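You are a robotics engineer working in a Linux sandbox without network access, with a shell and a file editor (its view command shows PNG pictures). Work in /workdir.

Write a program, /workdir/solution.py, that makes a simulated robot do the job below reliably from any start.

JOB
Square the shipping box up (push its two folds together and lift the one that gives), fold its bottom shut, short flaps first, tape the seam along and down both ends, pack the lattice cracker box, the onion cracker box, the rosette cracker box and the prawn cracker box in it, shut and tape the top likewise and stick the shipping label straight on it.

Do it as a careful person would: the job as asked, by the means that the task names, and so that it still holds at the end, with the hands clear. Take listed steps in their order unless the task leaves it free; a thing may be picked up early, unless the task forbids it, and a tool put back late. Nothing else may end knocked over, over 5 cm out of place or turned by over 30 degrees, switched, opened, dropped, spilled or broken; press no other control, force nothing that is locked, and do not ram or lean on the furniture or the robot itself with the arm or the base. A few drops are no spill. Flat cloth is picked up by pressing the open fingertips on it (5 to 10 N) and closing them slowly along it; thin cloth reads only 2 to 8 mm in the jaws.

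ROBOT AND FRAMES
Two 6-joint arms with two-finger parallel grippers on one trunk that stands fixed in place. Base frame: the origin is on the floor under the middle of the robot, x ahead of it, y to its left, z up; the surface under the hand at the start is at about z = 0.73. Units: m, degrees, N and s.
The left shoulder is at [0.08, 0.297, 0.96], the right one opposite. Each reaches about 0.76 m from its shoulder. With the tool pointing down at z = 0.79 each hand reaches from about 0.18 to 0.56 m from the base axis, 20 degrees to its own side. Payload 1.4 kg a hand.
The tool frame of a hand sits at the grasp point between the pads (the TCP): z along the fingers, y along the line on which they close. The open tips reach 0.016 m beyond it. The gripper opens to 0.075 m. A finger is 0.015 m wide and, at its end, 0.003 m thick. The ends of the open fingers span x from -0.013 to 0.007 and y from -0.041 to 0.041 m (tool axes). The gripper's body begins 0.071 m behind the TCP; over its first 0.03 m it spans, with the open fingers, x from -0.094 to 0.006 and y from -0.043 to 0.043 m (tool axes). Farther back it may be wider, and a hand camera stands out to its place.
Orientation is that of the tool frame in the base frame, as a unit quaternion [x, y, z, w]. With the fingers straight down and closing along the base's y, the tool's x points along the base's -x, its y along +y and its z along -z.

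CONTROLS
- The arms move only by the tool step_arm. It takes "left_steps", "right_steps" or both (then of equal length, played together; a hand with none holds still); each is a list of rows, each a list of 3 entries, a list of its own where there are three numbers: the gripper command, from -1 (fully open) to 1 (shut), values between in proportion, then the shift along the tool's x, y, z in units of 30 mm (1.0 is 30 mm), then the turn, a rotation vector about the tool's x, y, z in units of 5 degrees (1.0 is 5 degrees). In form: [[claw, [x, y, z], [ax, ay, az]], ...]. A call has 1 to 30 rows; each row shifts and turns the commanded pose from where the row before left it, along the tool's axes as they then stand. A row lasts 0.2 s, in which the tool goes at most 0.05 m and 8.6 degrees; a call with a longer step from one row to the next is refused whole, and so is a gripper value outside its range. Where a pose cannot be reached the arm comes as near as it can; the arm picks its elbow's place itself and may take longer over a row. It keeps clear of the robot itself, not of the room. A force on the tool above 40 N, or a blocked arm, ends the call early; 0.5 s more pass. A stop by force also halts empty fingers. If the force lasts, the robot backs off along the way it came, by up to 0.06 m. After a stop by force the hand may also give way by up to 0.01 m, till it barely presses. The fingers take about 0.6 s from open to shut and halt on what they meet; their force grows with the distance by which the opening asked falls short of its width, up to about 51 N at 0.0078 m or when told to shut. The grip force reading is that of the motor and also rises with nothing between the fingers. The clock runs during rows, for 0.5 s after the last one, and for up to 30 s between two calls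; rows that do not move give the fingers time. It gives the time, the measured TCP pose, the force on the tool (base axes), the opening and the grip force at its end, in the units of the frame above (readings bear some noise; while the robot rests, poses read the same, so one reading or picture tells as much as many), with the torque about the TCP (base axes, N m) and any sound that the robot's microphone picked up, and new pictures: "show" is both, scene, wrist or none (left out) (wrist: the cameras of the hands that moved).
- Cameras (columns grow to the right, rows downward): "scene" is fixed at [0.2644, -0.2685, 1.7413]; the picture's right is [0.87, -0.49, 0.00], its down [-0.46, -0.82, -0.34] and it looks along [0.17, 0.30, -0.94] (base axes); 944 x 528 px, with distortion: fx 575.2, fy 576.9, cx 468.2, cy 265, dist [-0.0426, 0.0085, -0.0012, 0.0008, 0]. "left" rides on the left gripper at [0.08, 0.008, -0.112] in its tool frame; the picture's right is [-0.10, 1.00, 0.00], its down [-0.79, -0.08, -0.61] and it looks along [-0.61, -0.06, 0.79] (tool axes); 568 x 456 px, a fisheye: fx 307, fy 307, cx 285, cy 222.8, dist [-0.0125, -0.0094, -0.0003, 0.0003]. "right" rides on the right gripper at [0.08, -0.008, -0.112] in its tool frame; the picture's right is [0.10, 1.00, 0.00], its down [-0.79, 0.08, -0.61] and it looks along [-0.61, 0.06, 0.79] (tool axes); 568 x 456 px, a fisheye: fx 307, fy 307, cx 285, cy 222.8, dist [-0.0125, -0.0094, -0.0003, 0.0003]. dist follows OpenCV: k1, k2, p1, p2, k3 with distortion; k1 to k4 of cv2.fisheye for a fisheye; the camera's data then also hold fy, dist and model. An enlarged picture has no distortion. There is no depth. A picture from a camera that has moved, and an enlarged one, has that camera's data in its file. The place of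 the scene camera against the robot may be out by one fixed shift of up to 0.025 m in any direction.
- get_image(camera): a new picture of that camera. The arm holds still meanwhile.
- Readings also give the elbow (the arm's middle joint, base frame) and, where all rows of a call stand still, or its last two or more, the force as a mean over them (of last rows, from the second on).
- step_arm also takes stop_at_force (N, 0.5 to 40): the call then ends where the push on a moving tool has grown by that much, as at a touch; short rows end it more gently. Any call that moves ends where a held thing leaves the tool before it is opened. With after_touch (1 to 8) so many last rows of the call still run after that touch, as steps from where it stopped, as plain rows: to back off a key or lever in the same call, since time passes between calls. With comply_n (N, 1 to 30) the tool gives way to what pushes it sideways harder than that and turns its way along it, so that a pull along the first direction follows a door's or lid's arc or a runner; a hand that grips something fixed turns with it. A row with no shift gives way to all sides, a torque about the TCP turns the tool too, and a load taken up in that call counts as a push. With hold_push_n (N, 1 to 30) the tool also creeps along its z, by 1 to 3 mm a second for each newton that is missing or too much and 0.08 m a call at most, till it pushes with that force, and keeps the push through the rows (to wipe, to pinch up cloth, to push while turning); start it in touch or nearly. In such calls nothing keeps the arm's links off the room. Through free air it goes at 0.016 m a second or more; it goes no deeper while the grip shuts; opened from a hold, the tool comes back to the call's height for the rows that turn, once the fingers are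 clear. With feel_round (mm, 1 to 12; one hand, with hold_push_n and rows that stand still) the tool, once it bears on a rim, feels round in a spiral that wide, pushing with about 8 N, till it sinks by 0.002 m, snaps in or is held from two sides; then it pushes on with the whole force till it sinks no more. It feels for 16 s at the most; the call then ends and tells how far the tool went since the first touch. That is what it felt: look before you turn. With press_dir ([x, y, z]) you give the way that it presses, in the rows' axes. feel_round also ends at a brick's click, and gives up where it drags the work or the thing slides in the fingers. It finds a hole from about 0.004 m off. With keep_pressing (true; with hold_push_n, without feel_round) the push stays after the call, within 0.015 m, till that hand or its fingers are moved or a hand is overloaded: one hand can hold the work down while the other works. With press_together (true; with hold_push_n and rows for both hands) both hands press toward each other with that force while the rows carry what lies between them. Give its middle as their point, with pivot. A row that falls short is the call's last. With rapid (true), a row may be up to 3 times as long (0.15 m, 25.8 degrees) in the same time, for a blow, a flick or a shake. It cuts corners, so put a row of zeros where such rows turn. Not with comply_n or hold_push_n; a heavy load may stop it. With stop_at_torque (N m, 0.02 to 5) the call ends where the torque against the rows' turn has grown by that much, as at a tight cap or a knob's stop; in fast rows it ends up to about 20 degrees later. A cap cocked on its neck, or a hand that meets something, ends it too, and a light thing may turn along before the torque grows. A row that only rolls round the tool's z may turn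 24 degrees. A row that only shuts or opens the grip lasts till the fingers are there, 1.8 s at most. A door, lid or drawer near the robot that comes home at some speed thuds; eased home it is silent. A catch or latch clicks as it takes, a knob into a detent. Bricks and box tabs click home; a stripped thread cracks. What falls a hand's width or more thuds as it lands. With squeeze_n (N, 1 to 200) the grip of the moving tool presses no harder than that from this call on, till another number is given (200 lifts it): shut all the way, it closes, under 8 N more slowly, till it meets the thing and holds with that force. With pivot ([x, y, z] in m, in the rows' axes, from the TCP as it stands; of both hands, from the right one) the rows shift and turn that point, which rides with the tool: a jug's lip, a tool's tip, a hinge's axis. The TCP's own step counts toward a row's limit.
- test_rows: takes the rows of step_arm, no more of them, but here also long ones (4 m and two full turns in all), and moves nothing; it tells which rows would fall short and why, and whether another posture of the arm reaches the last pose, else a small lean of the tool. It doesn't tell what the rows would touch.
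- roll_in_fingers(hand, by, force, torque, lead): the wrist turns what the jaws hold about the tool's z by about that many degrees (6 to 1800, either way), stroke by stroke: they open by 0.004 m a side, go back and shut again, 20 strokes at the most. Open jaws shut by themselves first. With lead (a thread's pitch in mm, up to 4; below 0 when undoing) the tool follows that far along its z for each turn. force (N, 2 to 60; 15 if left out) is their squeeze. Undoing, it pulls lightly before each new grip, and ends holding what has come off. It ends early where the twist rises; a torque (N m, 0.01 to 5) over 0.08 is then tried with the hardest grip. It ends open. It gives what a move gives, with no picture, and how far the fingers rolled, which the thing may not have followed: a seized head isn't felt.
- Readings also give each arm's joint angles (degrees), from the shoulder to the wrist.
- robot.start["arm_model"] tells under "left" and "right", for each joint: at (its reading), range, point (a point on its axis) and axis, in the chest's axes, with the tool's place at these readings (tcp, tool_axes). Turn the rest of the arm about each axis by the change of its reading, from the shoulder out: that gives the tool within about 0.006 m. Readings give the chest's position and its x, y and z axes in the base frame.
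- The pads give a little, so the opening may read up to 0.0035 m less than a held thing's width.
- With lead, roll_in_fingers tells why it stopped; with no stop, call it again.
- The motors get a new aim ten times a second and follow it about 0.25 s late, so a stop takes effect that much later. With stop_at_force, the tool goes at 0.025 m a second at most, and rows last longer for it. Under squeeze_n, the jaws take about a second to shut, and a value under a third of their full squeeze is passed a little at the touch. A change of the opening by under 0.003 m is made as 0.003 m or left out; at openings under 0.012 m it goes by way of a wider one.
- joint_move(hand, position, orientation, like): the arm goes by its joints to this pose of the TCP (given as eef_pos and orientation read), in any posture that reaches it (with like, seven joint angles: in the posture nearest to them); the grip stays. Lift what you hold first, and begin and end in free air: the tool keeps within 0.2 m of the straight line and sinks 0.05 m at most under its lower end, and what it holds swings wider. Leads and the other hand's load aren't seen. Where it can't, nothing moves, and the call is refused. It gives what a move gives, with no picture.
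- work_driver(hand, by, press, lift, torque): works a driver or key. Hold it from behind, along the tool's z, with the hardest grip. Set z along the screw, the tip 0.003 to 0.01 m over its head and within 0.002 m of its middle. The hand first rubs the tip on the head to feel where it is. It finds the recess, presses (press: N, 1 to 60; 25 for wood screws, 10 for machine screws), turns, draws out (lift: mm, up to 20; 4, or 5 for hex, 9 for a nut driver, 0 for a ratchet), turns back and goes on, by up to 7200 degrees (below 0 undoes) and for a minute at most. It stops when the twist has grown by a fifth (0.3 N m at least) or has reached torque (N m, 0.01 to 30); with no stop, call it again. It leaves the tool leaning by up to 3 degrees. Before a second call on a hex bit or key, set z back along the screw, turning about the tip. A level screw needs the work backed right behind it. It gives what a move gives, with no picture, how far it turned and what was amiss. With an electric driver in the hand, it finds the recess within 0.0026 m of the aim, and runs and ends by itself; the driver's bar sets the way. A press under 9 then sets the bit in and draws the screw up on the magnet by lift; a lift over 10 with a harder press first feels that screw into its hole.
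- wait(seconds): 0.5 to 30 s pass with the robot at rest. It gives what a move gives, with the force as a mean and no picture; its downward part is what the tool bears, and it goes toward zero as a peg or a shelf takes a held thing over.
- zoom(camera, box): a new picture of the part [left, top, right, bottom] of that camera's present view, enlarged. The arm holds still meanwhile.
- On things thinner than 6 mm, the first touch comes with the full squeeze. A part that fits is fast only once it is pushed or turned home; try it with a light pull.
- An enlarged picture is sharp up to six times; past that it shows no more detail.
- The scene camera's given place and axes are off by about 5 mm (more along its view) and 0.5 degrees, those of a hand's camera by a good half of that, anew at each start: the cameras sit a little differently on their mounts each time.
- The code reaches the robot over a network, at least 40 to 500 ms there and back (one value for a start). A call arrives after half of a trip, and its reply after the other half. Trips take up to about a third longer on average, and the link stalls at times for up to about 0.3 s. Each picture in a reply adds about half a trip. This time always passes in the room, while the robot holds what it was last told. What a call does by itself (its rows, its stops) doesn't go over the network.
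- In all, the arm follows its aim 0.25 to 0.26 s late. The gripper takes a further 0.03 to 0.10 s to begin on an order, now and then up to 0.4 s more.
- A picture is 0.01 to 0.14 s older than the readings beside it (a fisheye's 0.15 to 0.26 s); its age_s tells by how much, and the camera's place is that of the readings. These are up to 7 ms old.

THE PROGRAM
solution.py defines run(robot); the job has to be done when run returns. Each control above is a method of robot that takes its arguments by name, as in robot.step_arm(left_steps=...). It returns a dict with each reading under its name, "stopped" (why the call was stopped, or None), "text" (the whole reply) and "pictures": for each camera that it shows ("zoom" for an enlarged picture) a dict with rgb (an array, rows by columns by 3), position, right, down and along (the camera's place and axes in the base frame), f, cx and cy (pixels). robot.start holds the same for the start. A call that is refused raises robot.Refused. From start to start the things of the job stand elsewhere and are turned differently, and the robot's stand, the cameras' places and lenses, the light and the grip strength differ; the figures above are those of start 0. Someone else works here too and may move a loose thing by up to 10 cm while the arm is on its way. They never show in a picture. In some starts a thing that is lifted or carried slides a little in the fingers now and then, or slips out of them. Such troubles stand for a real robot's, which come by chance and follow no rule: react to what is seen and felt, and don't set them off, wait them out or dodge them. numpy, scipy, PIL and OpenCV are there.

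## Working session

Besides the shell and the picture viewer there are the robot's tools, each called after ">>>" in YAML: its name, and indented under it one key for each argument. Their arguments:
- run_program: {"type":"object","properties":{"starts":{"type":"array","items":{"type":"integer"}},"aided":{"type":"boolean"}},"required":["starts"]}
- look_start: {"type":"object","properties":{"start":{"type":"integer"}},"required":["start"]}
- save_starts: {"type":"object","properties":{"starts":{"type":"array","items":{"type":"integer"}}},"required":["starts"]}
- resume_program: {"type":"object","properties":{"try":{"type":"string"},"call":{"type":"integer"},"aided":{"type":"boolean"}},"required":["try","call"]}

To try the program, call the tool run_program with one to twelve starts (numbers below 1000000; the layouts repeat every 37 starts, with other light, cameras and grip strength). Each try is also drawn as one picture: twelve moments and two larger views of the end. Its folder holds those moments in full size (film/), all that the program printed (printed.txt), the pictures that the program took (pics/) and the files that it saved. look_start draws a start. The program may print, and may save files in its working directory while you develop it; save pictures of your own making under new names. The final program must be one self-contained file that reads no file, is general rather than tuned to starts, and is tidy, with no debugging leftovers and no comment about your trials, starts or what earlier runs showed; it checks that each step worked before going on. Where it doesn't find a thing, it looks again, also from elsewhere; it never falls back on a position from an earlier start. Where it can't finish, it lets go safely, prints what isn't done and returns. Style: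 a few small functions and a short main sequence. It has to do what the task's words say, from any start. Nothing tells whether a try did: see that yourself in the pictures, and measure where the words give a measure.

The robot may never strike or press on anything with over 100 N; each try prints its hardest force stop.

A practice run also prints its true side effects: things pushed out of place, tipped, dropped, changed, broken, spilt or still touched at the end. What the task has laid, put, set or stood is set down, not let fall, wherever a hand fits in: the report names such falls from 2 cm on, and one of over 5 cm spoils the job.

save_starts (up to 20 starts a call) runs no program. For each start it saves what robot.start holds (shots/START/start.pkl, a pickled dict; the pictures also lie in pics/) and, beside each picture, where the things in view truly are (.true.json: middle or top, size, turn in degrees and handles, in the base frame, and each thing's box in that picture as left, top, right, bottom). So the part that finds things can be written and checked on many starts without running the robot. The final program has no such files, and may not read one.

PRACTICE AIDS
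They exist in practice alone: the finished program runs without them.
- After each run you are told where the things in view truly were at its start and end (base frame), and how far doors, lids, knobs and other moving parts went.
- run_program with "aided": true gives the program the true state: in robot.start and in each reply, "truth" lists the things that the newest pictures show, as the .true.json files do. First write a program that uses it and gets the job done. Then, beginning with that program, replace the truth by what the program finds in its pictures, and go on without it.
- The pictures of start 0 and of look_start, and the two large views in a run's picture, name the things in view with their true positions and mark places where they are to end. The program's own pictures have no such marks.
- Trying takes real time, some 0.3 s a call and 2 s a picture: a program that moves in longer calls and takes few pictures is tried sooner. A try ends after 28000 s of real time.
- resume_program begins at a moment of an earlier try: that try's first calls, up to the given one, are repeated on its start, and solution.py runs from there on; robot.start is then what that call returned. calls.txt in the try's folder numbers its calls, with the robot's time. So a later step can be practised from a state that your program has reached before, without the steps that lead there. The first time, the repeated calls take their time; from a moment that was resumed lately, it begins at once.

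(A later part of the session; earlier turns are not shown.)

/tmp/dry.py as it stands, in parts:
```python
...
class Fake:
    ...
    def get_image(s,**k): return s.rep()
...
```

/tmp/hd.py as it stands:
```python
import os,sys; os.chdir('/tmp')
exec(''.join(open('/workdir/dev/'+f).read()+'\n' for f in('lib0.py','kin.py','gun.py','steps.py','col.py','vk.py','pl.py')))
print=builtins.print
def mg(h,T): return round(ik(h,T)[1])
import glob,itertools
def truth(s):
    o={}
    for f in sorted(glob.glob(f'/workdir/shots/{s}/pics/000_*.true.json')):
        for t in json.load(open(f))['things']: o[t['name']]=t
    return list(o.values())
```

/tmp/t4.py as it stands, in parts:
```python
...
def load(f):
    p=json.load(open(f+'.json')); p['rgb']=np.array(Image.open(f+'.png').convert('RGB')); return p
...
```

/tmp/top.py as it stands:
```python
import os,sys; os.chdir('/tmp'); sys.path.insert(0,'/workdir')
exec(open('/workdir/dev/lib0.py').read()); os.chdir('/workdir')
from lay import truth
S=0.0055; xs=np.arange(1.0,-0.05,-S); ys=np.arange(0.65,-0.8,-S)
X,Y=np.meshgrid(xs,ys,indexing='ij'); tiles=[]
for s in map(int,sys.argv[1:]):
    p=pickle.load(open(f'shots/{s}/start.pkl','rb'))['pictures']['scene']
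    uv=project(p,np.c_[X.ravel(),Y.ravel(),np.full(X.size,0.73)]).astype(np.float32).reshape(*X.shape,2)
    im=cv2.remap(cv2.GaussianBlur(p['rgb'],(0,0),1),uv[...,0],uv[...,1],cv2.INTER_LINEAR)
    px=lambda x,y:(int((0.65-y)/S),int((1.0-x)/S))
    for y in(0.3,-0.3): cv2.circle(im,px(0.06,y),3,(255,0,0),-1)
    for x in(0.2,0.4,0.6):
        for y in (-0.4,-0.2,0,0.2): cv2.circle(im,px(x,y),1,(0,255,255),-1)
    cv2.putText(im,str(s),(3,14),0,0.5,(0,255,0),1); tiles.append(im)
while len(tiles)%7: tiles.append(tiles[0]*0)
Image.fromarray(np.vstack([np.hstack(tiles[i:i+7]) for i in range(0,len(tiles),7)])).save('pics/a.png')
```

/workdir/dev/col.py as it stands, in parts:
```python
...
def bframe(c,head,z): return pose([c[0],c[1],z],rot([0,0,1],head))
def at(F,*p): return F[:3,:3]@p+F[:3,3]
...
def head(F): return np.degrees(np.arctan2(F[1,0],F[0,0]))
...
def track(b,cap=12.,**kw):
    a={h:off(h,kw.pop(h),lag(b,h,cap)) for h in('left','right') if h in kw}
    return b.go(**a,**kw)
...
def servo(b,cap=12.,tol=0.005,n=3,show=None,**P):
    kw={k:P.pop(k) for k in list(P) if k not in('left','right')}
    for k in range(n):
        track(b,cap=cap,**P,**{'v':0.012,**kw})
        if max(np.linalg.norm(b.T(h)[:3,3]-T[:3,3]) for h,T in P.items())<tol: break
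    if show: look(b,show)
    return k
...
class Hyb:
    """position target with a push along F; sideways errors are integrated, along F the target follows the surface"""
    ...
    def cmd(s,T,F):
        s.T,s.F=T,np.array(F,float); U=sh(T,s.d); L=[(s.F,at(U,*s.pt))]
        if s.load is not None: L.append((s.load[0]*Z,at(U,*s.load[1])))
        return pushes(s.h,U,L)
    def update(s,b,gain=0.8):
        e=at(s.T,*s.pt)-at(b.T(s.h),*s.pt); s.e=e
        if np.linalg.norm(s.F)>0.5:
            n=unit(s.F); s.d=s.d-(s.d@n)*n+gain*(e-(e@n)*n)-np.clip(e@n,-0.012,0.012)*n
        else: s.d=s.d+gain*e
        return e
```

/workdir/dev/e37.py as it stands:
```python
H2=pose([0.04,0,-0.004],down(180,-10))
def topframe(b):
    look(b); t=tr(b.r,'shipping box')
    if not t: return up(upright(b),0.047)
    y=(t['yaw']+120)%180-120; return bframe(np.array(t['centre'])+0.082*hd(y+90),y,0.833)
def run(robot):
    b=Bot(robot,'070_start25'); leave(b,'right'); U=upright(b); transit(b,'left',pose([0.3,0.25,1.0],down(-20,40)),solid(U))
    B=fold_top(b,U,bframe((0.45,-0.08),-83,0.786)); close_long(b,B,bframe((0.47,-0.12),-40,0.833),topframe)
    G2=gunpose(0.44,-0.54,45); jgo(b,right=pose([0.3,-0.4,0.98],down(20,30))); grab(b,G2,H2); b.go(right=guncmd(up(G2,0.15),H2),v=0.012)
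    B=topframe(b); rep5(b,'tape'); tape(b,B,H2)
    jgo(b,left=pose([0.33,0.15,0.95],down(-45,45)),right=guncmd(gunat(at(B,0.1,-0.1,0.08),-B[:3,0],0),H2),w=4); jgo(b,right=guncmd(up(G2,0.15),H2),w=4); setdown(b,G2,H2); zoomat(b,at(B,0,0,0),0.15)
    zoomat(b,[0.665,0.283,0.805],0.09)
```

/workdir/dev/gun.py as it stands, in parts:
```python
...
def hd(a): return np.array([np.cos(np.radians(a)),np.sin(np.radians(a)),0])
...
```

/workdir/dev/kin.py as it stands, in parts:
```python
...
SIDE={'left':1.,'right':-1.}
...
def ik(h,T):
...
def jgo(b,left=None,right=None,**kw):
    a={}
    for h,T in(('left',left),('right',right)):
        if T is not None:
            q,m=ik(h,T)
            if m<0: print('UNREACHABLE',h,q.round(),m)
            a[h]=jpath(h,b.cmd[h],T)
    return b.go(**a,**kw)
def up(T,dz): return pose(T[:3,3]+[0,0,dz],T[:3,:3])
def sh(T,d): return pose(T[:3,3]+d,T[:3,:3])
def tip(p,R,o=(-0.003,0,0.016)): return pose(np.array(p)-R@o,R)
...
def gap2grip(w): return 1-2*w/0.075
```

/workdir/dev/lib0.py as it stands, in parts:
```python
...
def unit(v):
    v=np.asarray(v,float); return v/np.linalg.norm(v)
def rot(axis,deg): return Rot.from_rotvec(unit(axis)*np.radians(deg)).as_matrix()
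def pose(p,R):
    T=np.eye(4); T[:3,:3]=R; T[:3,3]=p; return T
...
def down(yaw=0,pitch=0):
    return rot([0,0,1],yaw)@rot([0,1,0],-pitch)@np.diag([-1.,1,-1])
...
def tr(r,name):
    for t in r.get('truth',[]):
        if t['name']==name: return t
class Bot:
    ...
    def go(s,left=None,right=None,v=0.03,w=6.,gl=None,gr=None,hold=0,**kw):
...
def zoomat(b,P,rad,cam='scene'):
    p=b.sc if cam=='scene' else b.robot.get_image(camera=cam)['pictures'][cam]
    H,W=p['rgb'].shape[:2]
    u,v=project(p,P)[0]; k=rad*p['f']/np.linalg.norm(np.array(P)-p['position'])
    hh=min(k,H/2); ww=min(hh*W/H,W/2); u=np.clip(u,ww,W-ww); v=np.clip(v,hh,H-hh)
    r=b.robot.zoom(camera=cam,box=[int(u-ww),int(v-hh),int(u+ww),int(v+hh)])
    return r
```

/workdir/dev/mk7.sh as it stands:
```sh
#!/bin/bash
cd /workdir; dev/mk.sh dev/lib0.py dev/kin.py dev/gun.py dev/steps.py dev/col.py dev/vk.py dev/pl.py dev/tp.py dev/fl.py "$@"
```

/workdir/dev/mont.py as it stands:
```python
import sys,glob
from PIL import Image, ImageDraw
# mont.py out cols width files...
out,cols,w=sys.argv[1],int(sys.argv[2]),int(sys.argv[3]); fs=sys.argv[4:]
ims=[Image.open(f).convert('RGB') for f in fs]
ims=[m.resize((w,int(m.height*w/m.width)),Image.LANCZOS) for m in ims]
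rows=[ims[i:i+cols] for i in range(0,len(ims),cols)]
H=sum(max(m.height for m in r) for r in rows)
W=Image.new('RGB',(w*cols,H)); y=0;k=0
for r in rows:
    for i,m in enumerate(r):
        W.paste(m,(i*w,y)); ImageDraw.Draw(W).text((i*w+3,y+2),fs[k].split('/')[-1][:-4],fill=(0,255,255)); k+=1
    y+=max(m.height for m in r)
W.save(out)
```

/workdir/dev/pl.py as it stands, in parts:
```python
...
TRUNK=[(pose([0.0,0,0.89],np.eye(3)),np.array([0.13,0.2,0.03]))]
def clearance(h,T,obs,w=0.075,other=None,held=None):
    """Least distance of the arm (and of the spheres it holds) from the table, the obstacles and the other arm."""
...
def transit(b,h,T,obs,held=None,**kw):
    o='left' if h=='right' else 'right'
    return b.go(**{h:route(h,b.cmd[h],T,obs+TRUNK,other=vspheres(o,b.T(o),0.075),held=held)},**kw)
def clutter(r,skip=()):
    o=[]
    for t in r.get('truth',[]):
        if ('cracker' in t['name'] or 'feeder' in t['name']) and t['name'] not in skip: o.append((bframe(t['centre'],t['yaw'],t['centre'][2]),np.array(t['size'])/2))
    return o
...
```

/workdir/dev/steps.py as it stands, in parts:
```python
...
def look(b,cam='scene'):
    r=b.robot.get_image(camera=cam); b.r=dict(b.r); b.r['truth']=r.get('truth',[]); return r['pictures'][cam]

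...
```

```bash
cd /workdir; cat > dev/lb.py <<'EOF'
def flat_hand(heading,pitch,side): return down(heading,pitch)@rot([0,0,1],90*side)
EOF
cat > /tmp/t21.py <<'EOF'
exec(open('/tmp/hd.py').read()); exec(open('/workdir/dev/lb.py').read())
for s in range(37):
    T=truth(s); l=[t for t in T if t['name']=='shipping label']
    if l:
        l=l[0]; a=(l['yaw']+90+90)%180-90; e=np.array(l['centre'])-0.057*hd(a)
        builtins.print(s,round(a),[[mg('left',pose(e,flat_hand(a,p,sd))) for p in(85,75,65)] for sd in(1,-1)],end=' | ' if s%2==0 else '\n')
print()
for c in((0.52,-0.137,-32),(0.47,-0.12,-40)):
  B=bframe(c[:2],c[2],0.835)
  for cc in(0.04,-0.04): print(c,cc,[[mg('left',pose(at(B,-0.057,cc,0.004),flat_hand(c[2],p,sd))) for p in(85,75,65)] for sd in(1,-1)])
EOF
python3 /tmp/t21.py
```

```text
0 0 [[-23, -3, 19], [-32, -13, 10]] | 1 2 [[-14, 7, 30], [-29, -9, 14]]
2 0 [[3, 20, 39], [-5, 12, 22]] | 3 -17 [[-4, 13, 23], [2, 20, 38]]
4 24 [[29, 32, 38], [12, 9, 0]] | 5 26 [[27, 38, 43], [11, 13, 6]]
6 -40 [[11, 27, 30], [11, 27, 30]] | 7 -10 [[-22, -3, 18], [-23, -4, 17]]
8 -1 [[1, 18, 38], [-7, 11, 22]] | 9 -33 [[28, 27, 27], [29, 31, 33]]
10 23 [[17, 22, 30], [11, -3, -15]] | 11 10 [[2, 22, 42], [-9, 9, 16]]
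12 2 [[12, 30, 44], [2, 19, 18]] | 13 0 [[3, 20, 39], [-5, 12, 22]]
14 -10 [[7, 24, 34], [4, 20, 27]] | 15 -20 [[-4, 13, 22], [3, 20, 40]]
16 -3 [[-13, 5, 26], [-19, -1, 19]] | 17 0 [[3, 20, 39], [-5, 12, 22]]
18 -8 [[19, 21, 14], [26, 21, 17]] | 19 19 [[-7, 20, 38], [-29, -4, 3]]
20 0 [[-6, 12, 33], [-16, 2, 21]] | 21 -54 [[26, 21, 17], [26, 28, 23]]
22 -48 [[26, 23, 20], [29, 30, 26]] | 23 -45 [[21, 26, 25], [25, 33, 35]]
24 0 [[-9, 10, 30], [-18, 0, 21]] | 25 36 [[28, 33, 39], [11, 10, 1]]
26 0 [[-6, 12, 33], [-16, 2, 21]] | 27 11 [[9, 30, 47], [-6, 14, 10]]
28 -11 [[-33, -31, -38], [18, 20, 13]] | 29 -32 [[22, 24, 22], [29, 34, 38]]
30 20 [[28, 38, 43], [13, 14, 6]] | 31 -40 [[7, 23, 30], [8, 23, 31]]
32 0 [[-12, 6, 27], [-19, -1, 20]] | 33 3 [[-12, 6, 26], [-13, 4, 24]]
34 -48 [[22, 23, 18], [-19, -17, -24]] | 35 5 [[13, 32, 48], [1, 19, 13]]
36 -42 [[19, 24, 21], [27, 35, 39]] | 
(0.52, -0.137, -32) 0.04 [[12, 30, 36], [8, 25, 25]]
(0.52, -0.137, -32) -0.04 [[19, 36, 40], [12, 23, 21]]
(0.47, -0.12, -40) 0.04 [[1, 19, 32], [1, 18, 30]]
(0.47, -0.12, -40) -0.04 [[6, 24, 37], [1, 19, 25]]
```

```bash
cd /workdir; cat > dev/e38.py <<'EOF'
def lab(b,tag):
    look(b); t=tr(b.r,'shipping label'); print(tag,b.r['time'],'F',b.r['left_contact_force'],'w',b.r['left_grip_width'],b.T('left')[:3,3].round(3),t and (t['centre'],t['yaw'],t['tilt'],t['foot_top_z']),b.r.get('heard',''))
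def run(robot):
    b=Bot(robot,'081_start25'); B=topframe(b); U=up(B,-0.047); box=[(U,np.array([0.113,0.083,0.052]))]; obs=clutter(b.r)+box
    t=tr(b.r,'shipping label'); a=t['yaw']+90; d=hd(a); e=np.array(t['centre'])-0.057*d
    T=pose(e+0.004*Z,flat_hand(a,72,1))
    transit(b,'left',sh(T,-0.05*d+0.01*Z),obs,gl=gap2grip(0.03)); servo(b,left=sh(T,-0.04*d),n=3,tol=0.002); look(b,'left')
    servo(b,left=T,n=3,tol=0.002); look(b,'left'); zoomat(b,e,0.09); lab(b,'at')
    b.go(gl=1,hold=4,squeeze_n=200); lab(b,'shut'); look(b,'left')
    for dz,dx in((0.01,0),(0.025,0.005),(0.05,0.01),(0.08,0)):
        track(b,left=sh(T,dz*Z+dx*d),v=0.008); lab(b,f'lift {dz}')
    look(b,'left'); zoomat(b,e+0.07*Z,0.12)
    P=pose(at(B,-0.057,0.036,0.08),B[:3,:3]@flat_hand(0,72,1))
    transit(b,'left',P,obs,held=np.array([[0,0,0.06,0.05]]),v=0.02); servo(b,left=P,n=2); lab(b,'over'); look(b,'left'); zoomat(b,P[:3,3],0.15)
    jgo(b,right=pose(at(B,0,-0.2,0.06),B[:3,:3]@down(90,45))); look(b,'right')
EOF
dev/mk7.sh dev/pk.py dev/top.py dev/e37.py dev/lb.py dev/e38.py
```

```text
(no output)
```

>>> resume_program:
  try: "081_start25"
  call: 408
  aided: true

```text
start 25: the program ran to its end; ended at 794 s after 33 calls; force stops 0; side effects: order label is still touched; picture: runs/082_start25/film.png
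truly, at the start (base frame, m): shipping box middle [0.487, -0.078, 0.732], turned -96.0 degrees; lattice cracker box middle [0.438, 0.198, 0.749], turned -59.0 degrees; shipping box inside top [0.443, -0.074, 0.813], turned -96.0 degrees; onion cracker box middle [0.428, 0.38, 0.749], turned -116.0 degrees; rosette cracker box middle [0.608, 0.143, 0.749], turned 148.0 degrees; prawn cracker box middle [0.547, 0.274, 0.749], turned -74.0 degrees; shipping label middle [0.665, 0.283, 0.805], turned -54.0 degrees; shipping box left bottom flap middle [0.403, -0.04, 0.738], turned to 0.0 degrees (shut 90.0, open 0.0); shipping box front bottom flap middle [0.396, -0.069, 0.732], turned to 0.0 degrees (shut 90.0, open 0.0); shipping box back bottom flap middle [0.381, -0.229, 0.741], turned to 0.0 degrees (shut 90.0, open 0.0); shipping box left wall middle [0.49, -0.048, 0.738], turned to 2.0 degrees (shut 90.0, open 0.0); shipping box back wall middle [0.472, -0.238, 0.741], turned to 178.0 degrees (shut 90.0, open 0.0); label feeder middle [0.686, 0.298, 0.767], turned -54.0 degrees; shipping box left top flap middle [0.577, -0.057, 0.738], turned to 0.0 degrees (shut 90.0, open 0.0); shipping box front top flap middle [0.578, -0.087, 0.732], turned to 0.0 degrees (shut 90.0, open 0.0); shipping box back top flap middle [0.562, -0.247, 0.741], turned to 0.0 degrees (shut 90.0, open 0.0)
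truly, at the end (base frame, m): shipping box middle [0.479, -0.212, 0.782], turned 149.0 degrees; lattice cracker box middle [0.438, 0.198, 0.749], turned -59.0 degrees; onion cracker box middle [0.428, 0.38, 0.749], turned -116.0 degrees; rosette cracker box middle [0.612, 0.147, 0.749], turned 149.0 degrees; prawn cracker box middle [0.547, 0.274, 0.749], turned -74.0 degrees; shipping label middle [0.533, -0.098, 0.872], turned -122.0 degrees; shipping box right top flap middle [0.459, -0.102, 0.829], turned to 90.9 degrees (shut 90.0, open 0.0); shipping box back top flap middle [0.538, -0.104, 0.834], turned to 88.5 degrees (shut 90.0, open 0.0); shipping box front top flap middle [0.5, -0.177, 0.833], turned to 90.1 degrees (shut 90.0, open 0.0); shipping box back wall middle [0.559, -0.069, 0.782], turned to 92.2 degrees (shut 90.0, open 0.0); shipping box right wall middle [0.423, -0.082, 0.782], turned to 87.8 degrees (shut 90.0, open 0.0); shipping box left top flap middle [0.579, -0.178, 0.829], turned to 89.8 degrees (shut 90.0, open 0.0); shipping box right bottom flap middle [0.459, -0.102, 0.736], turned to 90.2 degrees (shut 90.0, open 0.0); shipping box back bottom flap middle [0.538, -0.104, 0.732], turned to 90.0 degrees (shut 90.0, open 0.0); shipping box front bottom flap middle [0.5, -0.177, 0.732], turned to 90.0 degrees (shut 90.0, open 0.0); red tape gun middle [0.494, -0.466, 0.759], turned 45.0 degrees
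truly, parts that move: shipping box left bottom flap turns from 90 (shut) to 0 (open) degrees: 0 at the start, 0 to 89.9 on the way, 89.7 at the end; shipping box front bottom flap turns from 90 (shut) to 0 (open) degrees: 0 at the start, 0 to 90.2 on the way, 90 at the end; shipping box back bottom flap turns from 90 (shut) to 0 (open) degrees: 0 at the start, 0 to 90 on the way, 90 at the end; shipping box left wall turns from 90 (shut) to 0 (open) degrees: 2 at the start, 2 to 88 on the way, 87.8 at the end; shipping box back wall turns from 90 (shut) to 0 (open) degrees: 178 at the start, 92 to 178 on the way, 92.2 at the end; shipping box left top flap turns from 90 (shut) to 0 (open) degrees: 0 at the start, -0.8 to 93.9 on the way, 89.8 at the end; shipping box front top flap turns from 90 (shut) to 0 (open) degrees: 0 at the start, -2.2 to 90.3 on the way, 90.1 at the end; shipping box back top flap turns from 90 (shut) to 0 (open) degrees: 0 at the start, -4.1 to 88.5 on the way, 88.5 at the end
```

```bash
cd /workdir; d=$(ls -d runs/* | tail -1); cat $d/log.txt | cut -c1-200; grep -i -A6 traceback $d/printed.txt; python3 dev/mont.py pics/a.png 3 520 $(ls $d/pics/*.png | grep -v scene | tail -9)
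```

```text
at 759.9 F [-1.4, 1.2, 1.4] w 0.03 [0.619 0.25  0.808] ([0.665, 0.283, 0.805], -54.0, 0, [0.804, 0.806]) 
shut 763.6 F [-2.5, 0.6, 2.3] w 0.0002 [0.621 0.251 0.819] ([0.665, 0.283, 0.811], -54.0, 0, [0.805, 0.816]) 
lift 0.01 765.7 F [3.9, -0.2, 1.3] w 0.0002 [0.622 0.25  0.819] ([0.665, 0.283, 0.811], -54.0, 0, [0.805, 0.817]) 
lift 0.025 767.5 F [1.9, -0.8, -0.6] w 0.0004 [0.622 0.252 0.823] ([0.666, 0.284, 0.812], -56.0, 1, [0.805, 0.819]) 
lift 0.05 770.1 F [-0.6, 0.4, -0.8] w 0.0002 [0.623 0.253 0.844] ([0.667, 0.283, 0.823], -57.0, 19, [0.805, 0.842]) 
lift 0.08 772.6 F [1.2, -0.6, 0.1] w 0.0002 [0.62  0.252 0.892] ([0.658, 0.282, 0.859], -55.0, 33, [0.83, 0.887]) 
over 782.1 F [0.6, -2.1, -0.7] w 0.0002 [ 0.488 -0.083  0.914] ([0.534, -0.098, 0.872], -122.0, 35, [0.842, 0.902]) 
```

View /workdir/pics/a.png

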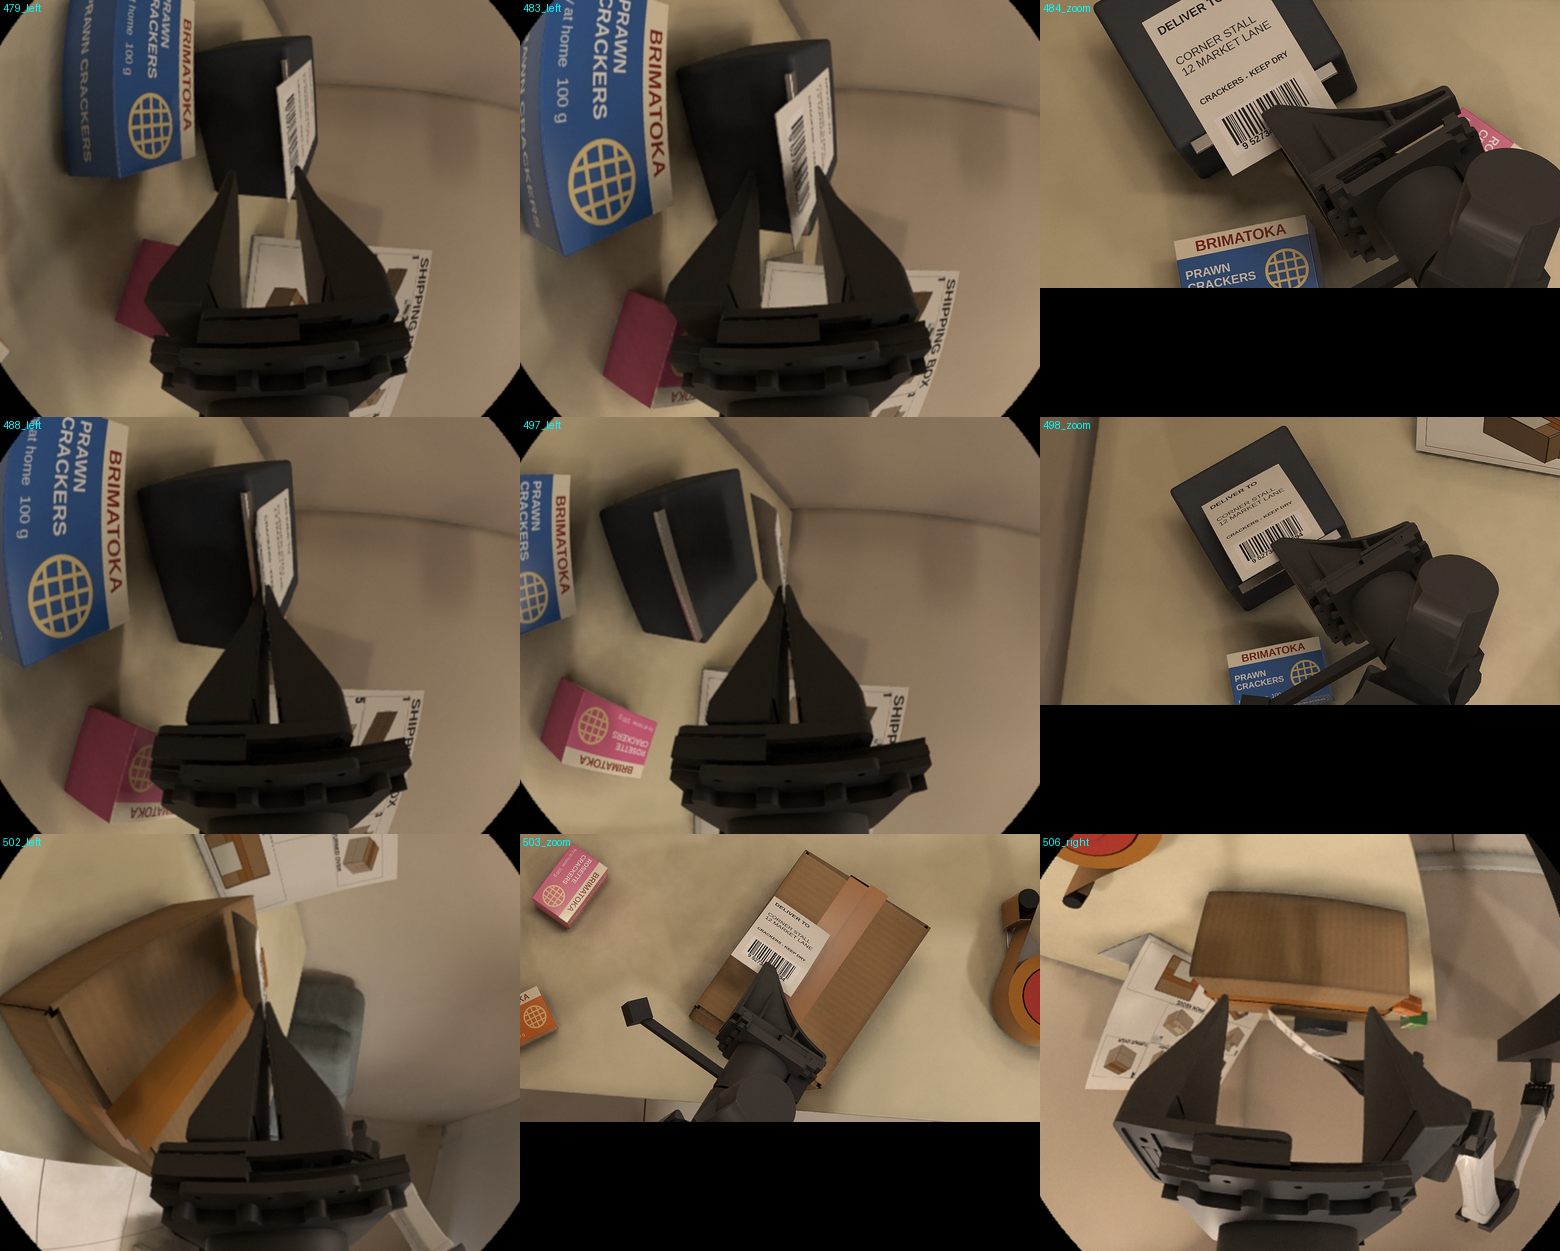

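```bash
cd /workdir
tail -8 runs/082_start25/calls.txt | cut -c1-100; cat > dev/e39.py <<'EOF'
def lab(b,tag):
    look(b); t=tr(b.r,'shipping label'); print(tag,b.r['time'],'F',b.r['left_contact_force'],b.r['right_contact_force'],'w',b.r['left_grip_width'],b.T('left')[:3,3].round(3),t and (((t['centre']-BB[:3,3])@BB[:3,:3]).round(3),t['yaw']+90-head(BB),t['tilt'],t['foot_top_z']),b.r.get('heard',''))
def run(robot):
    global BB
    b=Bot(robot,'082_start25'); BB=B=bframe((0.522,-0.142),-31,0.835)
    P=lambda a,z,p: pose(at(B,a,0.036,z),B[:3,:3]@flat_hand(0,p,1))
    servo(b,left=P(-0.03,0.085,72),n=2); lab(b,'above')
    for a,z,p in((-0.032,0.065,74),(-0.043,0.045,78),(-0.052,0.025,80),(-0.056,0.012,80)):
        servo(b,left=P(a,z,p),n=2,tol=0.003); lab(b,f'{z}')
    look(b,'right')
    K=lambda a,z: tip(at(B,a,0.036,z),B[:3,:3]@down(90,40),(0.007,0,0.016))
    jgo(b,right=K(0.025,0.05),gr=gap2grip(0.03)); servo(b,right=K(0.025,0.02),n=2); R=Hyb('right',(0.007,0,0.016)); R.d=b.cmd['right'][:3,3]-K(0.025,0.02)[:3,3]
    b.go(right=R.cmd(K(0.025,0),-8*Z),v=0.01); R.update(b); lab(b,'pressed'); zoomat(b,at(B,0,0,0),0.12)
    b.go(gl=gap2grip(0.012),hold=3); lab(b,'open'); look(b,'left')
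    for a in(-0.07,-0.09,-0.13):
        track(b,left=P(a,0.014,80),v=0.008); lab(b,f'back {a}')
    look(b,'left'); zoomat(b,at(B,0,0,0),0.12)
    T=b.T('right'); b.go(right=[T,up(T,0.04)]); jgo(b,right=pose(at(B,0,-0.2,0.06),B[:3,:3]@down(90,45))); look(b,'right'); lab(b,'free'); zoomat(b,at(B,0,0,0),0.12)
EOF
dev/mk7.sh dev/pk.py dev/top.py dev/e37.py dev/lb.py dev/e39.py
```

```text
434 781.1 s step_arm
435 782.1 s step_arm
436 782.5 s get_image
437 782.9 s get_image
438 783.4 s zoom
439 790.5 s step_arm
440 793.5 s step_arm
441 793.9 s get_image
```

>>> resume_program:
  try: "082_start25"
  call: 440
  aided: true

```text
start 25: the program ran to its end; ended at 835 s after 38 calls; force stops 0; side effects: order carton back top is still touched; picture: runs/083_start25/film.png
truly, at the start (base frame, m): shipping box middle [0.487, -0.078, 0.732], turned -96.0 degrees; lattice cracker box middle [0.438, 0.198, 0.749], turned -59.0 degrees; shipping box inside top [0.443, -0.074, 0.813], turned -96.0 degrees; onion cracker box middle [0.428, 0.38, 0.749], turned -116.0 degrees; rosette cracker box middle [0.608, 0.143, 0.749], turned 148.0 degrees; prawn cracker box middle [0.547, 0.274, 0.749], turned -74.0 degrees; shipping label middle [0.665, 0.283, 0.805], turned -54.0 degrees; shipping box left bottom flap middle [0.403, -0.04, 0.738], turned to 0.0 degrees (shut 90.0, open 0.0); shipping box front bottom flap middle [0.396, -0.069, 0.732], turned to 0.0 degrees (shut 90.0, open 0.0); shipping box back bottom flap middle [0.381, -0.229, 0.741], turned to 0.0 degrees (shut 90.0, open 0.0); shipping box left wall middle [0.49, -0.048, 0.738], turned to 2.0 degrees (shut 90.0, open 0.0); shipping box back wall middle [0.472, -0.238, 0.741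], turned to 178.0 degrees (shut 90.0, open 0.0); label feeder middle [0.686, 0.298, 0.767], turned -54.0 degrees; shipping box left top flap middle [0.577, -0.057, 0.738], turned to 0.0 degrees (shut 90.0, open 0.0); shipping box front top flap middle [0.578, -0.087, 0.732], turned to 0.0 degrees (shut 90.0, open 0.0); shipping box back top flap middle [0.562, -0.247, 0.741], turned to 0.0 degrees (shut 90.0, open 0.0)
truly, at the end (base frame, m): shipping box middle [0.48, -0.213, 0.783], turned 149.0 degrees; lattice cracker box middle [0.438, 0.198, 0.749], turned -59.0 degrees; onion cracker box middle [0.428, 0.38, 0.749], turned -116.0 degrees; rosette cracker box middle [0.612, 0.147, 0.749], turned 149.0 degrees; prawn cracker box middle [0.547, 0.274, 0.749], turned -74.0 degrees; shipping label middle [0.549, -0.102, 0.837], turned -120.0 degrees; shipping box right top flap middle [0.459, -0.103, 0.829], turned to 90.8 degrees (shut 90.0, open 0.0); shipping box right wall middle [0.423, -0.084, 0.782], turned to 87.7 degrees (shut 90.0, open 0.0); shipping box back top flap middle [0.537, -0.104, 0.835], turned to 89.3 degrees (shut 90.0, open 0.0); shipping box right bottom flap middle [0.459, -0.104, 0.736], turned to 90.2 degrees (shut 90.0, open 0.0); shipping box back wall middle [0.559, -0.07, 0.783], turned to 92.3 degrees (shut 90.0, open 0.0); shipping box front top flap middle [0.5, -0.178, 0.834], turned to 89.9 degrees (shut 90.0, open 0.0); shipping box back bottom flap middle [0.538, -0.105, 0.733], turned to 90.0 degrees (shut 90.0, open 0.0); shipping box front bottom flap middle [0.501, -0.178, 0.733], turned to 90.0 degrees (shut 90.0, open 0.0); shipping box left top flap middle [0.579, -0.179, 0.831], turned to 89.7 degrees (shut 90.0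, open 0.0); red tape gun middle [0.494, -0.466, 0.759], turned 45.0 degrees
truly, parts that move: shipping box left bottom flap turns from 90 (shut) to 0 (open) degrees: 0 at the start, 0 to 0 on the way, 0 at the end; shipping box front bottom flap turns from 90 (shut) to 0 (open) degrees: 0 at the start, 0 to 90 on the way, 90 at the end; shipping box back bottom flap turns from 90 (shut) to 0 (open) degrees: 0 at the start, 0 to 90 on the way, 90 at the end; shipping box left wall turns from 90 (shut) to 0 (open) degrees: 2 at the start, 2 to 87.8 on the way, 87.7 at the end; shipping box back wall turns from 90 (shut) to 0 (open) degrees: 178 at the start, 92.2 to 178 on the way, 92.3 at the end; shipping box left top flap turns from 90 (shut) to 0 (open) degrees: 0 at the start, 0 to 89.8 on the way, 89.7 at the end; shipping box front top flap turns from 90 (shut) to 0 (open) degrees: 0 at the start, 0 to 90.1 on the way, 89.9 at the end; shipping box back top flap turns from 90 (shut) to 0 (open) degrees: 0 at the start, 0 to 89.3 on the way, 89.3 at the end
```

```bash
cd /workdir; d=$(ls -d runs/* | tail -1); cat $d/log.txt | cut -c1-200; grep -i -A6 traceback $d/printed.txt; python3 dev/mont.py pics/a.png 4 400 $(ls $d/pics/*.png | grep -v scene | tail -7)
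```

```text
above 796.5 F [-1.9, 2.6, 0.3] [1.0, -0.5, 0.6] w 0.0002 [ 0.514 -0.097  0.921] (array([0.017, 0.041, 0.044]), np.float64(-1.0), 35, [0.849, 0.909]) 
0.065 799.3 F [-0.1, -0.6, 1.5] [1.4, -0.1, 0.0] w 0.0002 [ 0.513 -0.094  0.898] (array([0.018, 0.044, 0.025]), np.float64(-1.0), 27, [0.836, 0.884]) 
0.045 801.1 F [1.3, -1.0, 0.2] [0.8, -0.3, -0.4] w 0.0002 [ 0.506 -0.088  0.88 ] (array([0.013, 0.048, 0.017]), np.float64(-1.0), 18, [0.836, 0.868]) 
0.025 803.9 F [0.4, 1.4, 3.1] [1.7, -0.8, 0.0] w 0.0002 [ 0.497 -0.083  0.863] (array([0.005, 0.048, 0.009]), np.float64(-1.0), 10, [0.836, 0.851]) 
0.012 807.0 F [0.5, 2.3, 4.9] [1.2, 0.4, 0.3] w 0.0002 [ 0.495 -0.084  0.864] (array([0.006, 0.049, 0.01 ]), np.float64(0.0), 11, [0.835, 0.854]) 
pressed 816.3 F [-0.7, 1.8, 7.2] [-2.6, -1.4, 11.5] w 0.0002 [ 0.496 -0.084  0.863] (array([0.004, 0.049, 0.009]), np.float64(0.0), 16, [0.835, 0.853]) 
open 819.6 F [-0.5, 1.8, 6.3] [-2.6, -2.5, 11.2] w 0.0118 [ 0.497 -0.085  0.869] (array([0.008, 0.048, 0.014]), np.float64(1.0), 3, [0.836, 0.862]) 
back -0.07 822.1 F [3.2, -1.8, 4.2] [-1.6, -1.5, 11.3] w 0.0116 [ 0.487 -0.081  0.868] (array([0.005, 0.048, 0.009]), np.float64(1.0), 3, [0.835, 0.853]) 
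back -0.09 824.1 F [2.5, -1.5, 3.7] [-2.3, -1.9, 11.1] w 0.0118 [ 0.467 -0.07   0.862] (array([0.004, 0.048, 0.002]), np.float64(1.0), 3, [0.835, 0.839]) 
back -0.13 826.8 F [3.1, -2.4, 4.2] [-1.4, -1.1, 9.2] w 0.0118 [ 0.431 -0.046  0.856] (array([0.003, 0.049, 0.002]), np.float64(1.0), 3, [0.835, 0.839]) 
free 833.0 F [1.6, -1.4, 4.4] [2.1, -1.1, -0.6] w 0.0118 [ 0.43  -0.046  0.856] (array([0.003, 0.048, 0.002]), np.float64(1.0), 1, [0.835, 0.838]) 
```

View /workdir/pics/a.png

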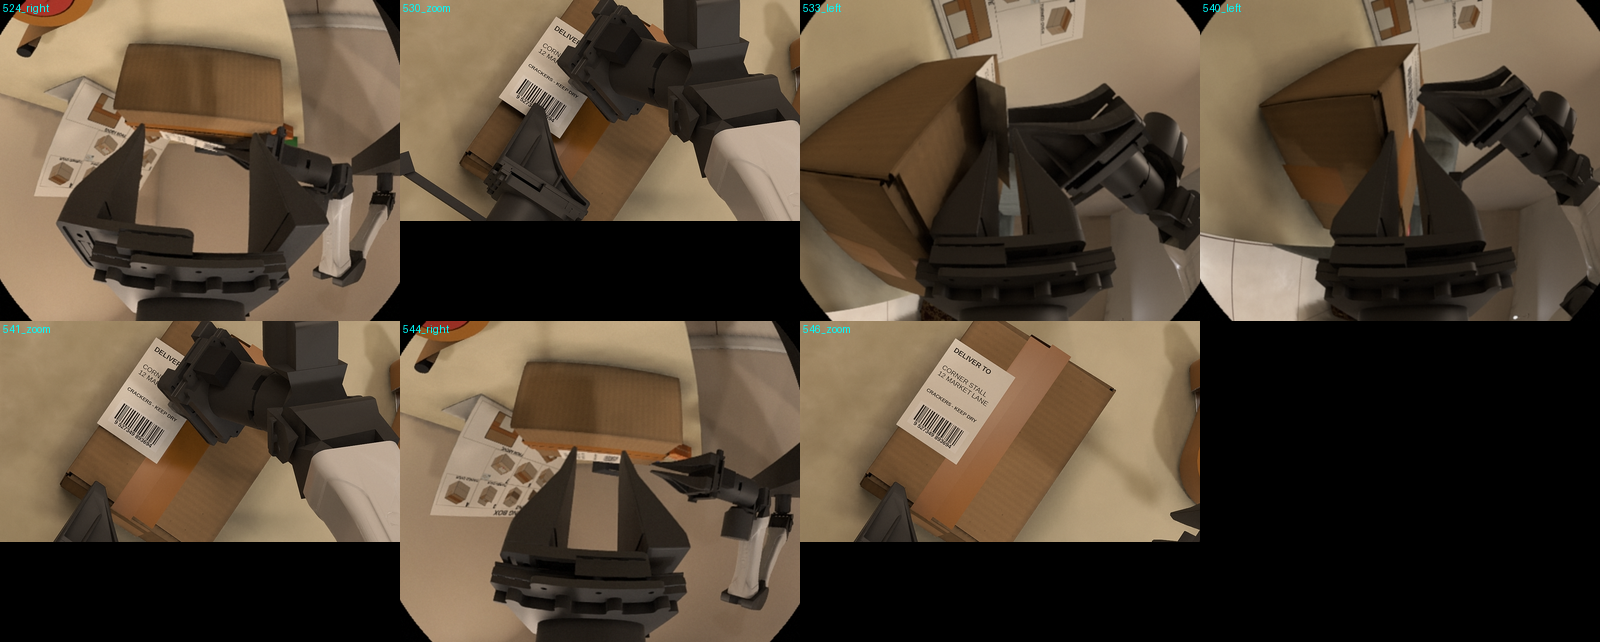

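```bash
cd /workdir
cat dev/calchk.py dev/cam.py; cat shots/0/pics/000_scene.json; python3 - <<'EOF'
import pickle
s=pickle.load(open('/workdir/shots/0/start.pkl','rb')); print(list(s)); print(s['arm_model']['left'])
EOF
python3 dev/mont.py pics/a.png 6 330 $(for i in $(seq 0 35); do echo shots/$i/pics/000_scene.png; done)
```

```text
import sys; sys.path.insert(0,'dev')
from cam import *
import json,pickle
from scipy.optimize import least_squares
for cam in ['left','right','scene']:
  for s in range(0,37,3):
    d=pickle.load(open(f'shots/{s}/start.pkl','rb')); p=d['pictures'][cam]
    H,W=p['rgb'].shape[:2]
    th=[t for t in json.load(open(f'shots/{s}/pics/000_{cam}.true.json'))['things'] if 'box' in t and ('cracker' in t['name'] or 'feeder' in t['name'])]
    R0=camR(p)
    def res(x):
        R=Rot.from_rotvec(x[:3]).as_matrix()@R0; o=[]
        for t in th:
            uv=project(p,corners(t),R,p['position']+x[3:])
            o+=list(np.r_[uv.min(0),uv.max(0)]-t['box'])
        return np.r_[o,x[3:]/0.01]
    if len(th)<3: continue
    r=least_squares(res,np.zeros(6),loss='cauchy')
    print(cam,s,len(th),'raw',np.median(np.abs(res(np.zeros(6)))).round(1),'fit',np.median(np.abs(r.fun)).round(2),np.degrees(r.x[:3]).round(1),(r.x[3:]*1000).round(0))
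import numpy as np, cv2
from scipy.spatial.transform import Rotation as Rot
def camR(p): 
    R=np.array([p['right'],p['down'],p['along']],float).T
    u,_,v=np.linalg.svd(R); return u@v
def project(p,P,R=None,t=None):
    R=camR(p) if R is None else R; t=np.array(p['position']) if t is None else t
    q=(np.atleast_2d(P)-t)@R
    f=p['f']; fy=p.get('fy',f); m=p.get('model')
    if m=='fisheye':
        r=np.hypot(q[:,0],q[:,1])+1e-12; th=np.arctan2(r,q[:,2]); k=p['dist']
        d=th*(1+k[0]*th**2+k[1]*th**4+k[2]*th**6+k[3]*th**8)
        x,y=q[:,0]/r*d,q[:,1]/r*d
    else:
        x,y=q[:,0]/q[:,2],q[:,1]/q[:,2]
        if m=='radial':
            k1,k2,p1,p2,k3=p['dist']; r2=x*x+y*y; s=1+k1*r2+k2*r2**2+k3*r2**3
            x,y=x*s+2*p1*x*y+p2*(r2+2*x*x), y*s+p1*(r2+2*y*y)+2*p2*x*y
    return np.c_[p['cx']+f*x,p['cy']+fy*y]
def corners(t):
    s=np.array(t['size'])/2; R=Rot.from_euler('z',t['yaw'],degrees=True).as_matrix()
    return np.array([[a,b,c] for a in(-1,1) for b in(-1,1) for c in(-1,1)])*s@R.T+t['centre']
{"position": [0.2644, -0.2685, 1.7413], "right": [0.87, -0.4931, 0.0], "down": [-0.4629, -0.8166, -0.3447], "along": [0.17, 0.2999, -0.9387], "f": 575.2, "cx": 468.2, "cy": 265.0, "fy": 576.9, "dist": [-0.0426, 0.0085, -0.0012, 0.0008, 0], "model": "radial", "age_s": 0.097}['stopped', 'text', 'time', 'left_eef_pos', 'left_orientation', 'left_contact_force', 'left_ft_torque', 'left_grip_width', 'left_finger_force', 'left_joint angles', 'left_elbow', 'right_eef_pos', 'right_orientation', 'right_contact_force', 'right_ft_torque', 'right_grip_width', 'right_finger_force', 'right_joint angles', 'right_elbow', 'chest position', 'chest axes', 'pictures', 'arm_model']
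{'at': [9.91, 5.47, 0.0, 88.03, 86.35, 90.29, 9.82], 'range': [[-148.0, 173.0], [-88.0, 118.0], [0.0, 0.0], [2.0, 175.0], [-88.0, 88.0], [2.0, 178.0], [-118.0, 118.0]], 'point': [[0.06, 0.3, -0.0409], [0.0797, 0.2965, 0.0], [0.0797, 0.2965, 0.0], [0.1045, 0.2922, 0.2628], [0.349, 0.2495, 0.3077], [0.3881, 0.2427, 0.2338], [0.3493, 0.2497, 0.1984]], 'axis': [[0.0, 0.0, -1.0], [0.172, 0.9851, 0.0], [0.0, 0.0, 0.0], [0.172, 0.9851, 0.0], [0.172, 0.9851, 0.0], [0.9851, -0.172, 0.0025], [-0.0033, -0.0045, 1.0]], 'slides': [False, False, False, False, False, False, False], 'tcp': [0.3057, 0.2503, 0.0673], 'tool_axes': [[-1.0, 0.0015, -0.0033], [0.0015, 1.0, 0.0045], [0.0033, 0.0045, -1.0]]}
```

View /workdir/pics/a.png

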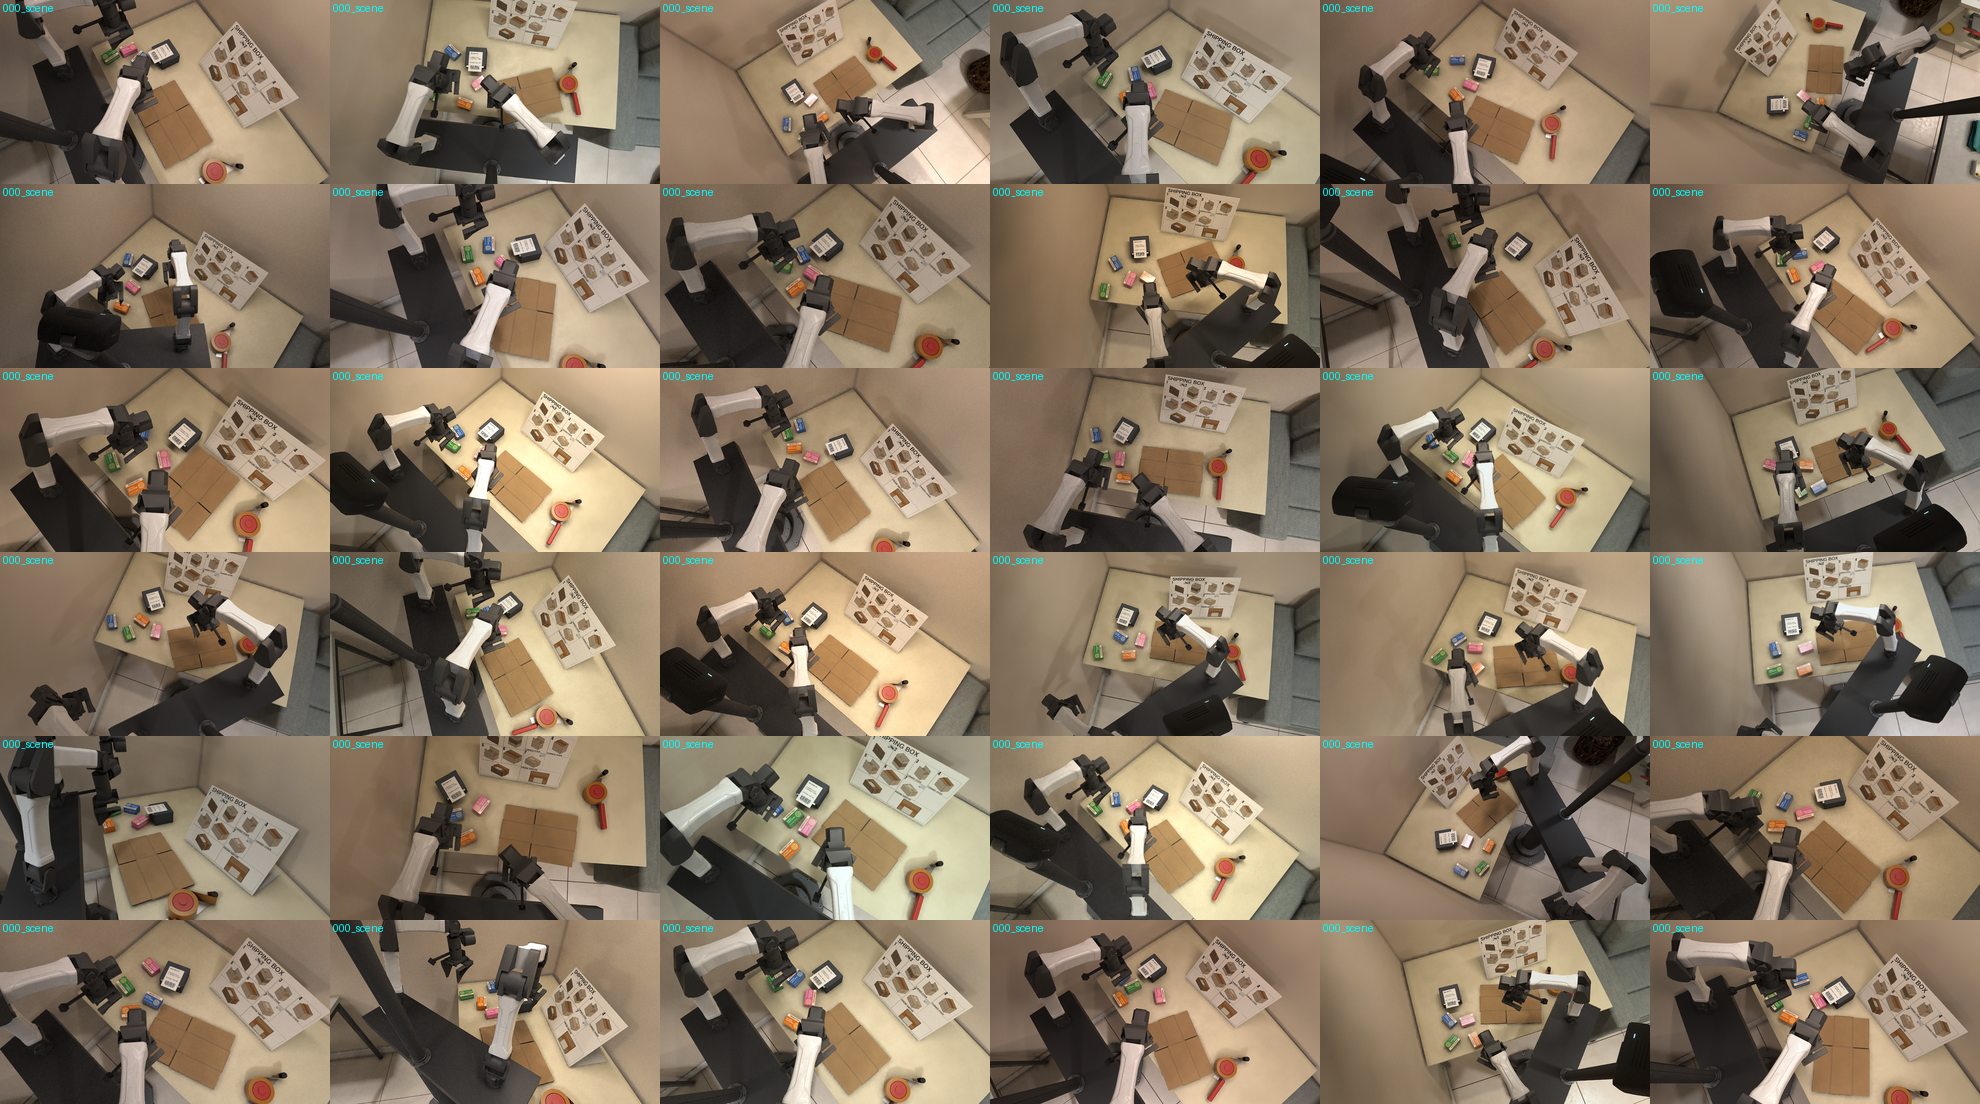

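```bash
cd /workdir; cat > dev/e40.py <<'EOF'
def postures(h,n):
    s=SIDE[h]; rng=np.random.default_rng(3); o=[]
    while len(o)<n:
        p=np.array([rng.uniform(0.25,0.52),s*rng.uniform(-0.15,0.35),rng.uniform(0.87,1.0)])
        R=down(-s*rng.uniform(-30,90),rng.uniform(0,62))@rot([0,0,1],rng.choice([0,0,1,-1])*rng.uniform(0,90)); T=pose(p,R)
        if ik(h,T)[1]<10 or clearance(h,T[None],TRUNK)[0]<0.09: continue
        c=at(T,0.08,0,-0.112); ax=R@[-0.61,0,0.79]
        if ax@unit(np.array([0.5,0.05,0.76])-c)<0.8: continue
        o.append(T)
    return o
def run(robot):
    b=Bot(robot); D=[]; park={h:pose([0.15,0.55*SIDE[h],1.0],down(40*SIDE[h],20)) for h in SIDE}
    obs=[(pose([0.5,0,0.76],np.eye(3)),np.array([0.4,0.8,0.05]))]
    for h in SIDE: transit(b,h,park[h],obs)
    r=robot.get_image(camera='scene'); D.append(('scene',b.r,r))
    for h in SIDE:
        for T in postures(h,22):
            transit(b,h,T,obs,hold=1,v=0.045,w=8); r=robot.get_image(camera=h); D.append((h,dict(b.r,cmd=b.cmd[h]),r))
        transit(b,h,park[h],obs)
    for h,x,r in D:
        for p in r['pictures'].values(): p.pop('rgb')
    pickle.dump(D,open('cal.pkl','wb'))
EOF
dev/mk7.sh dev/e40.py
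```

```text
(no output)
```

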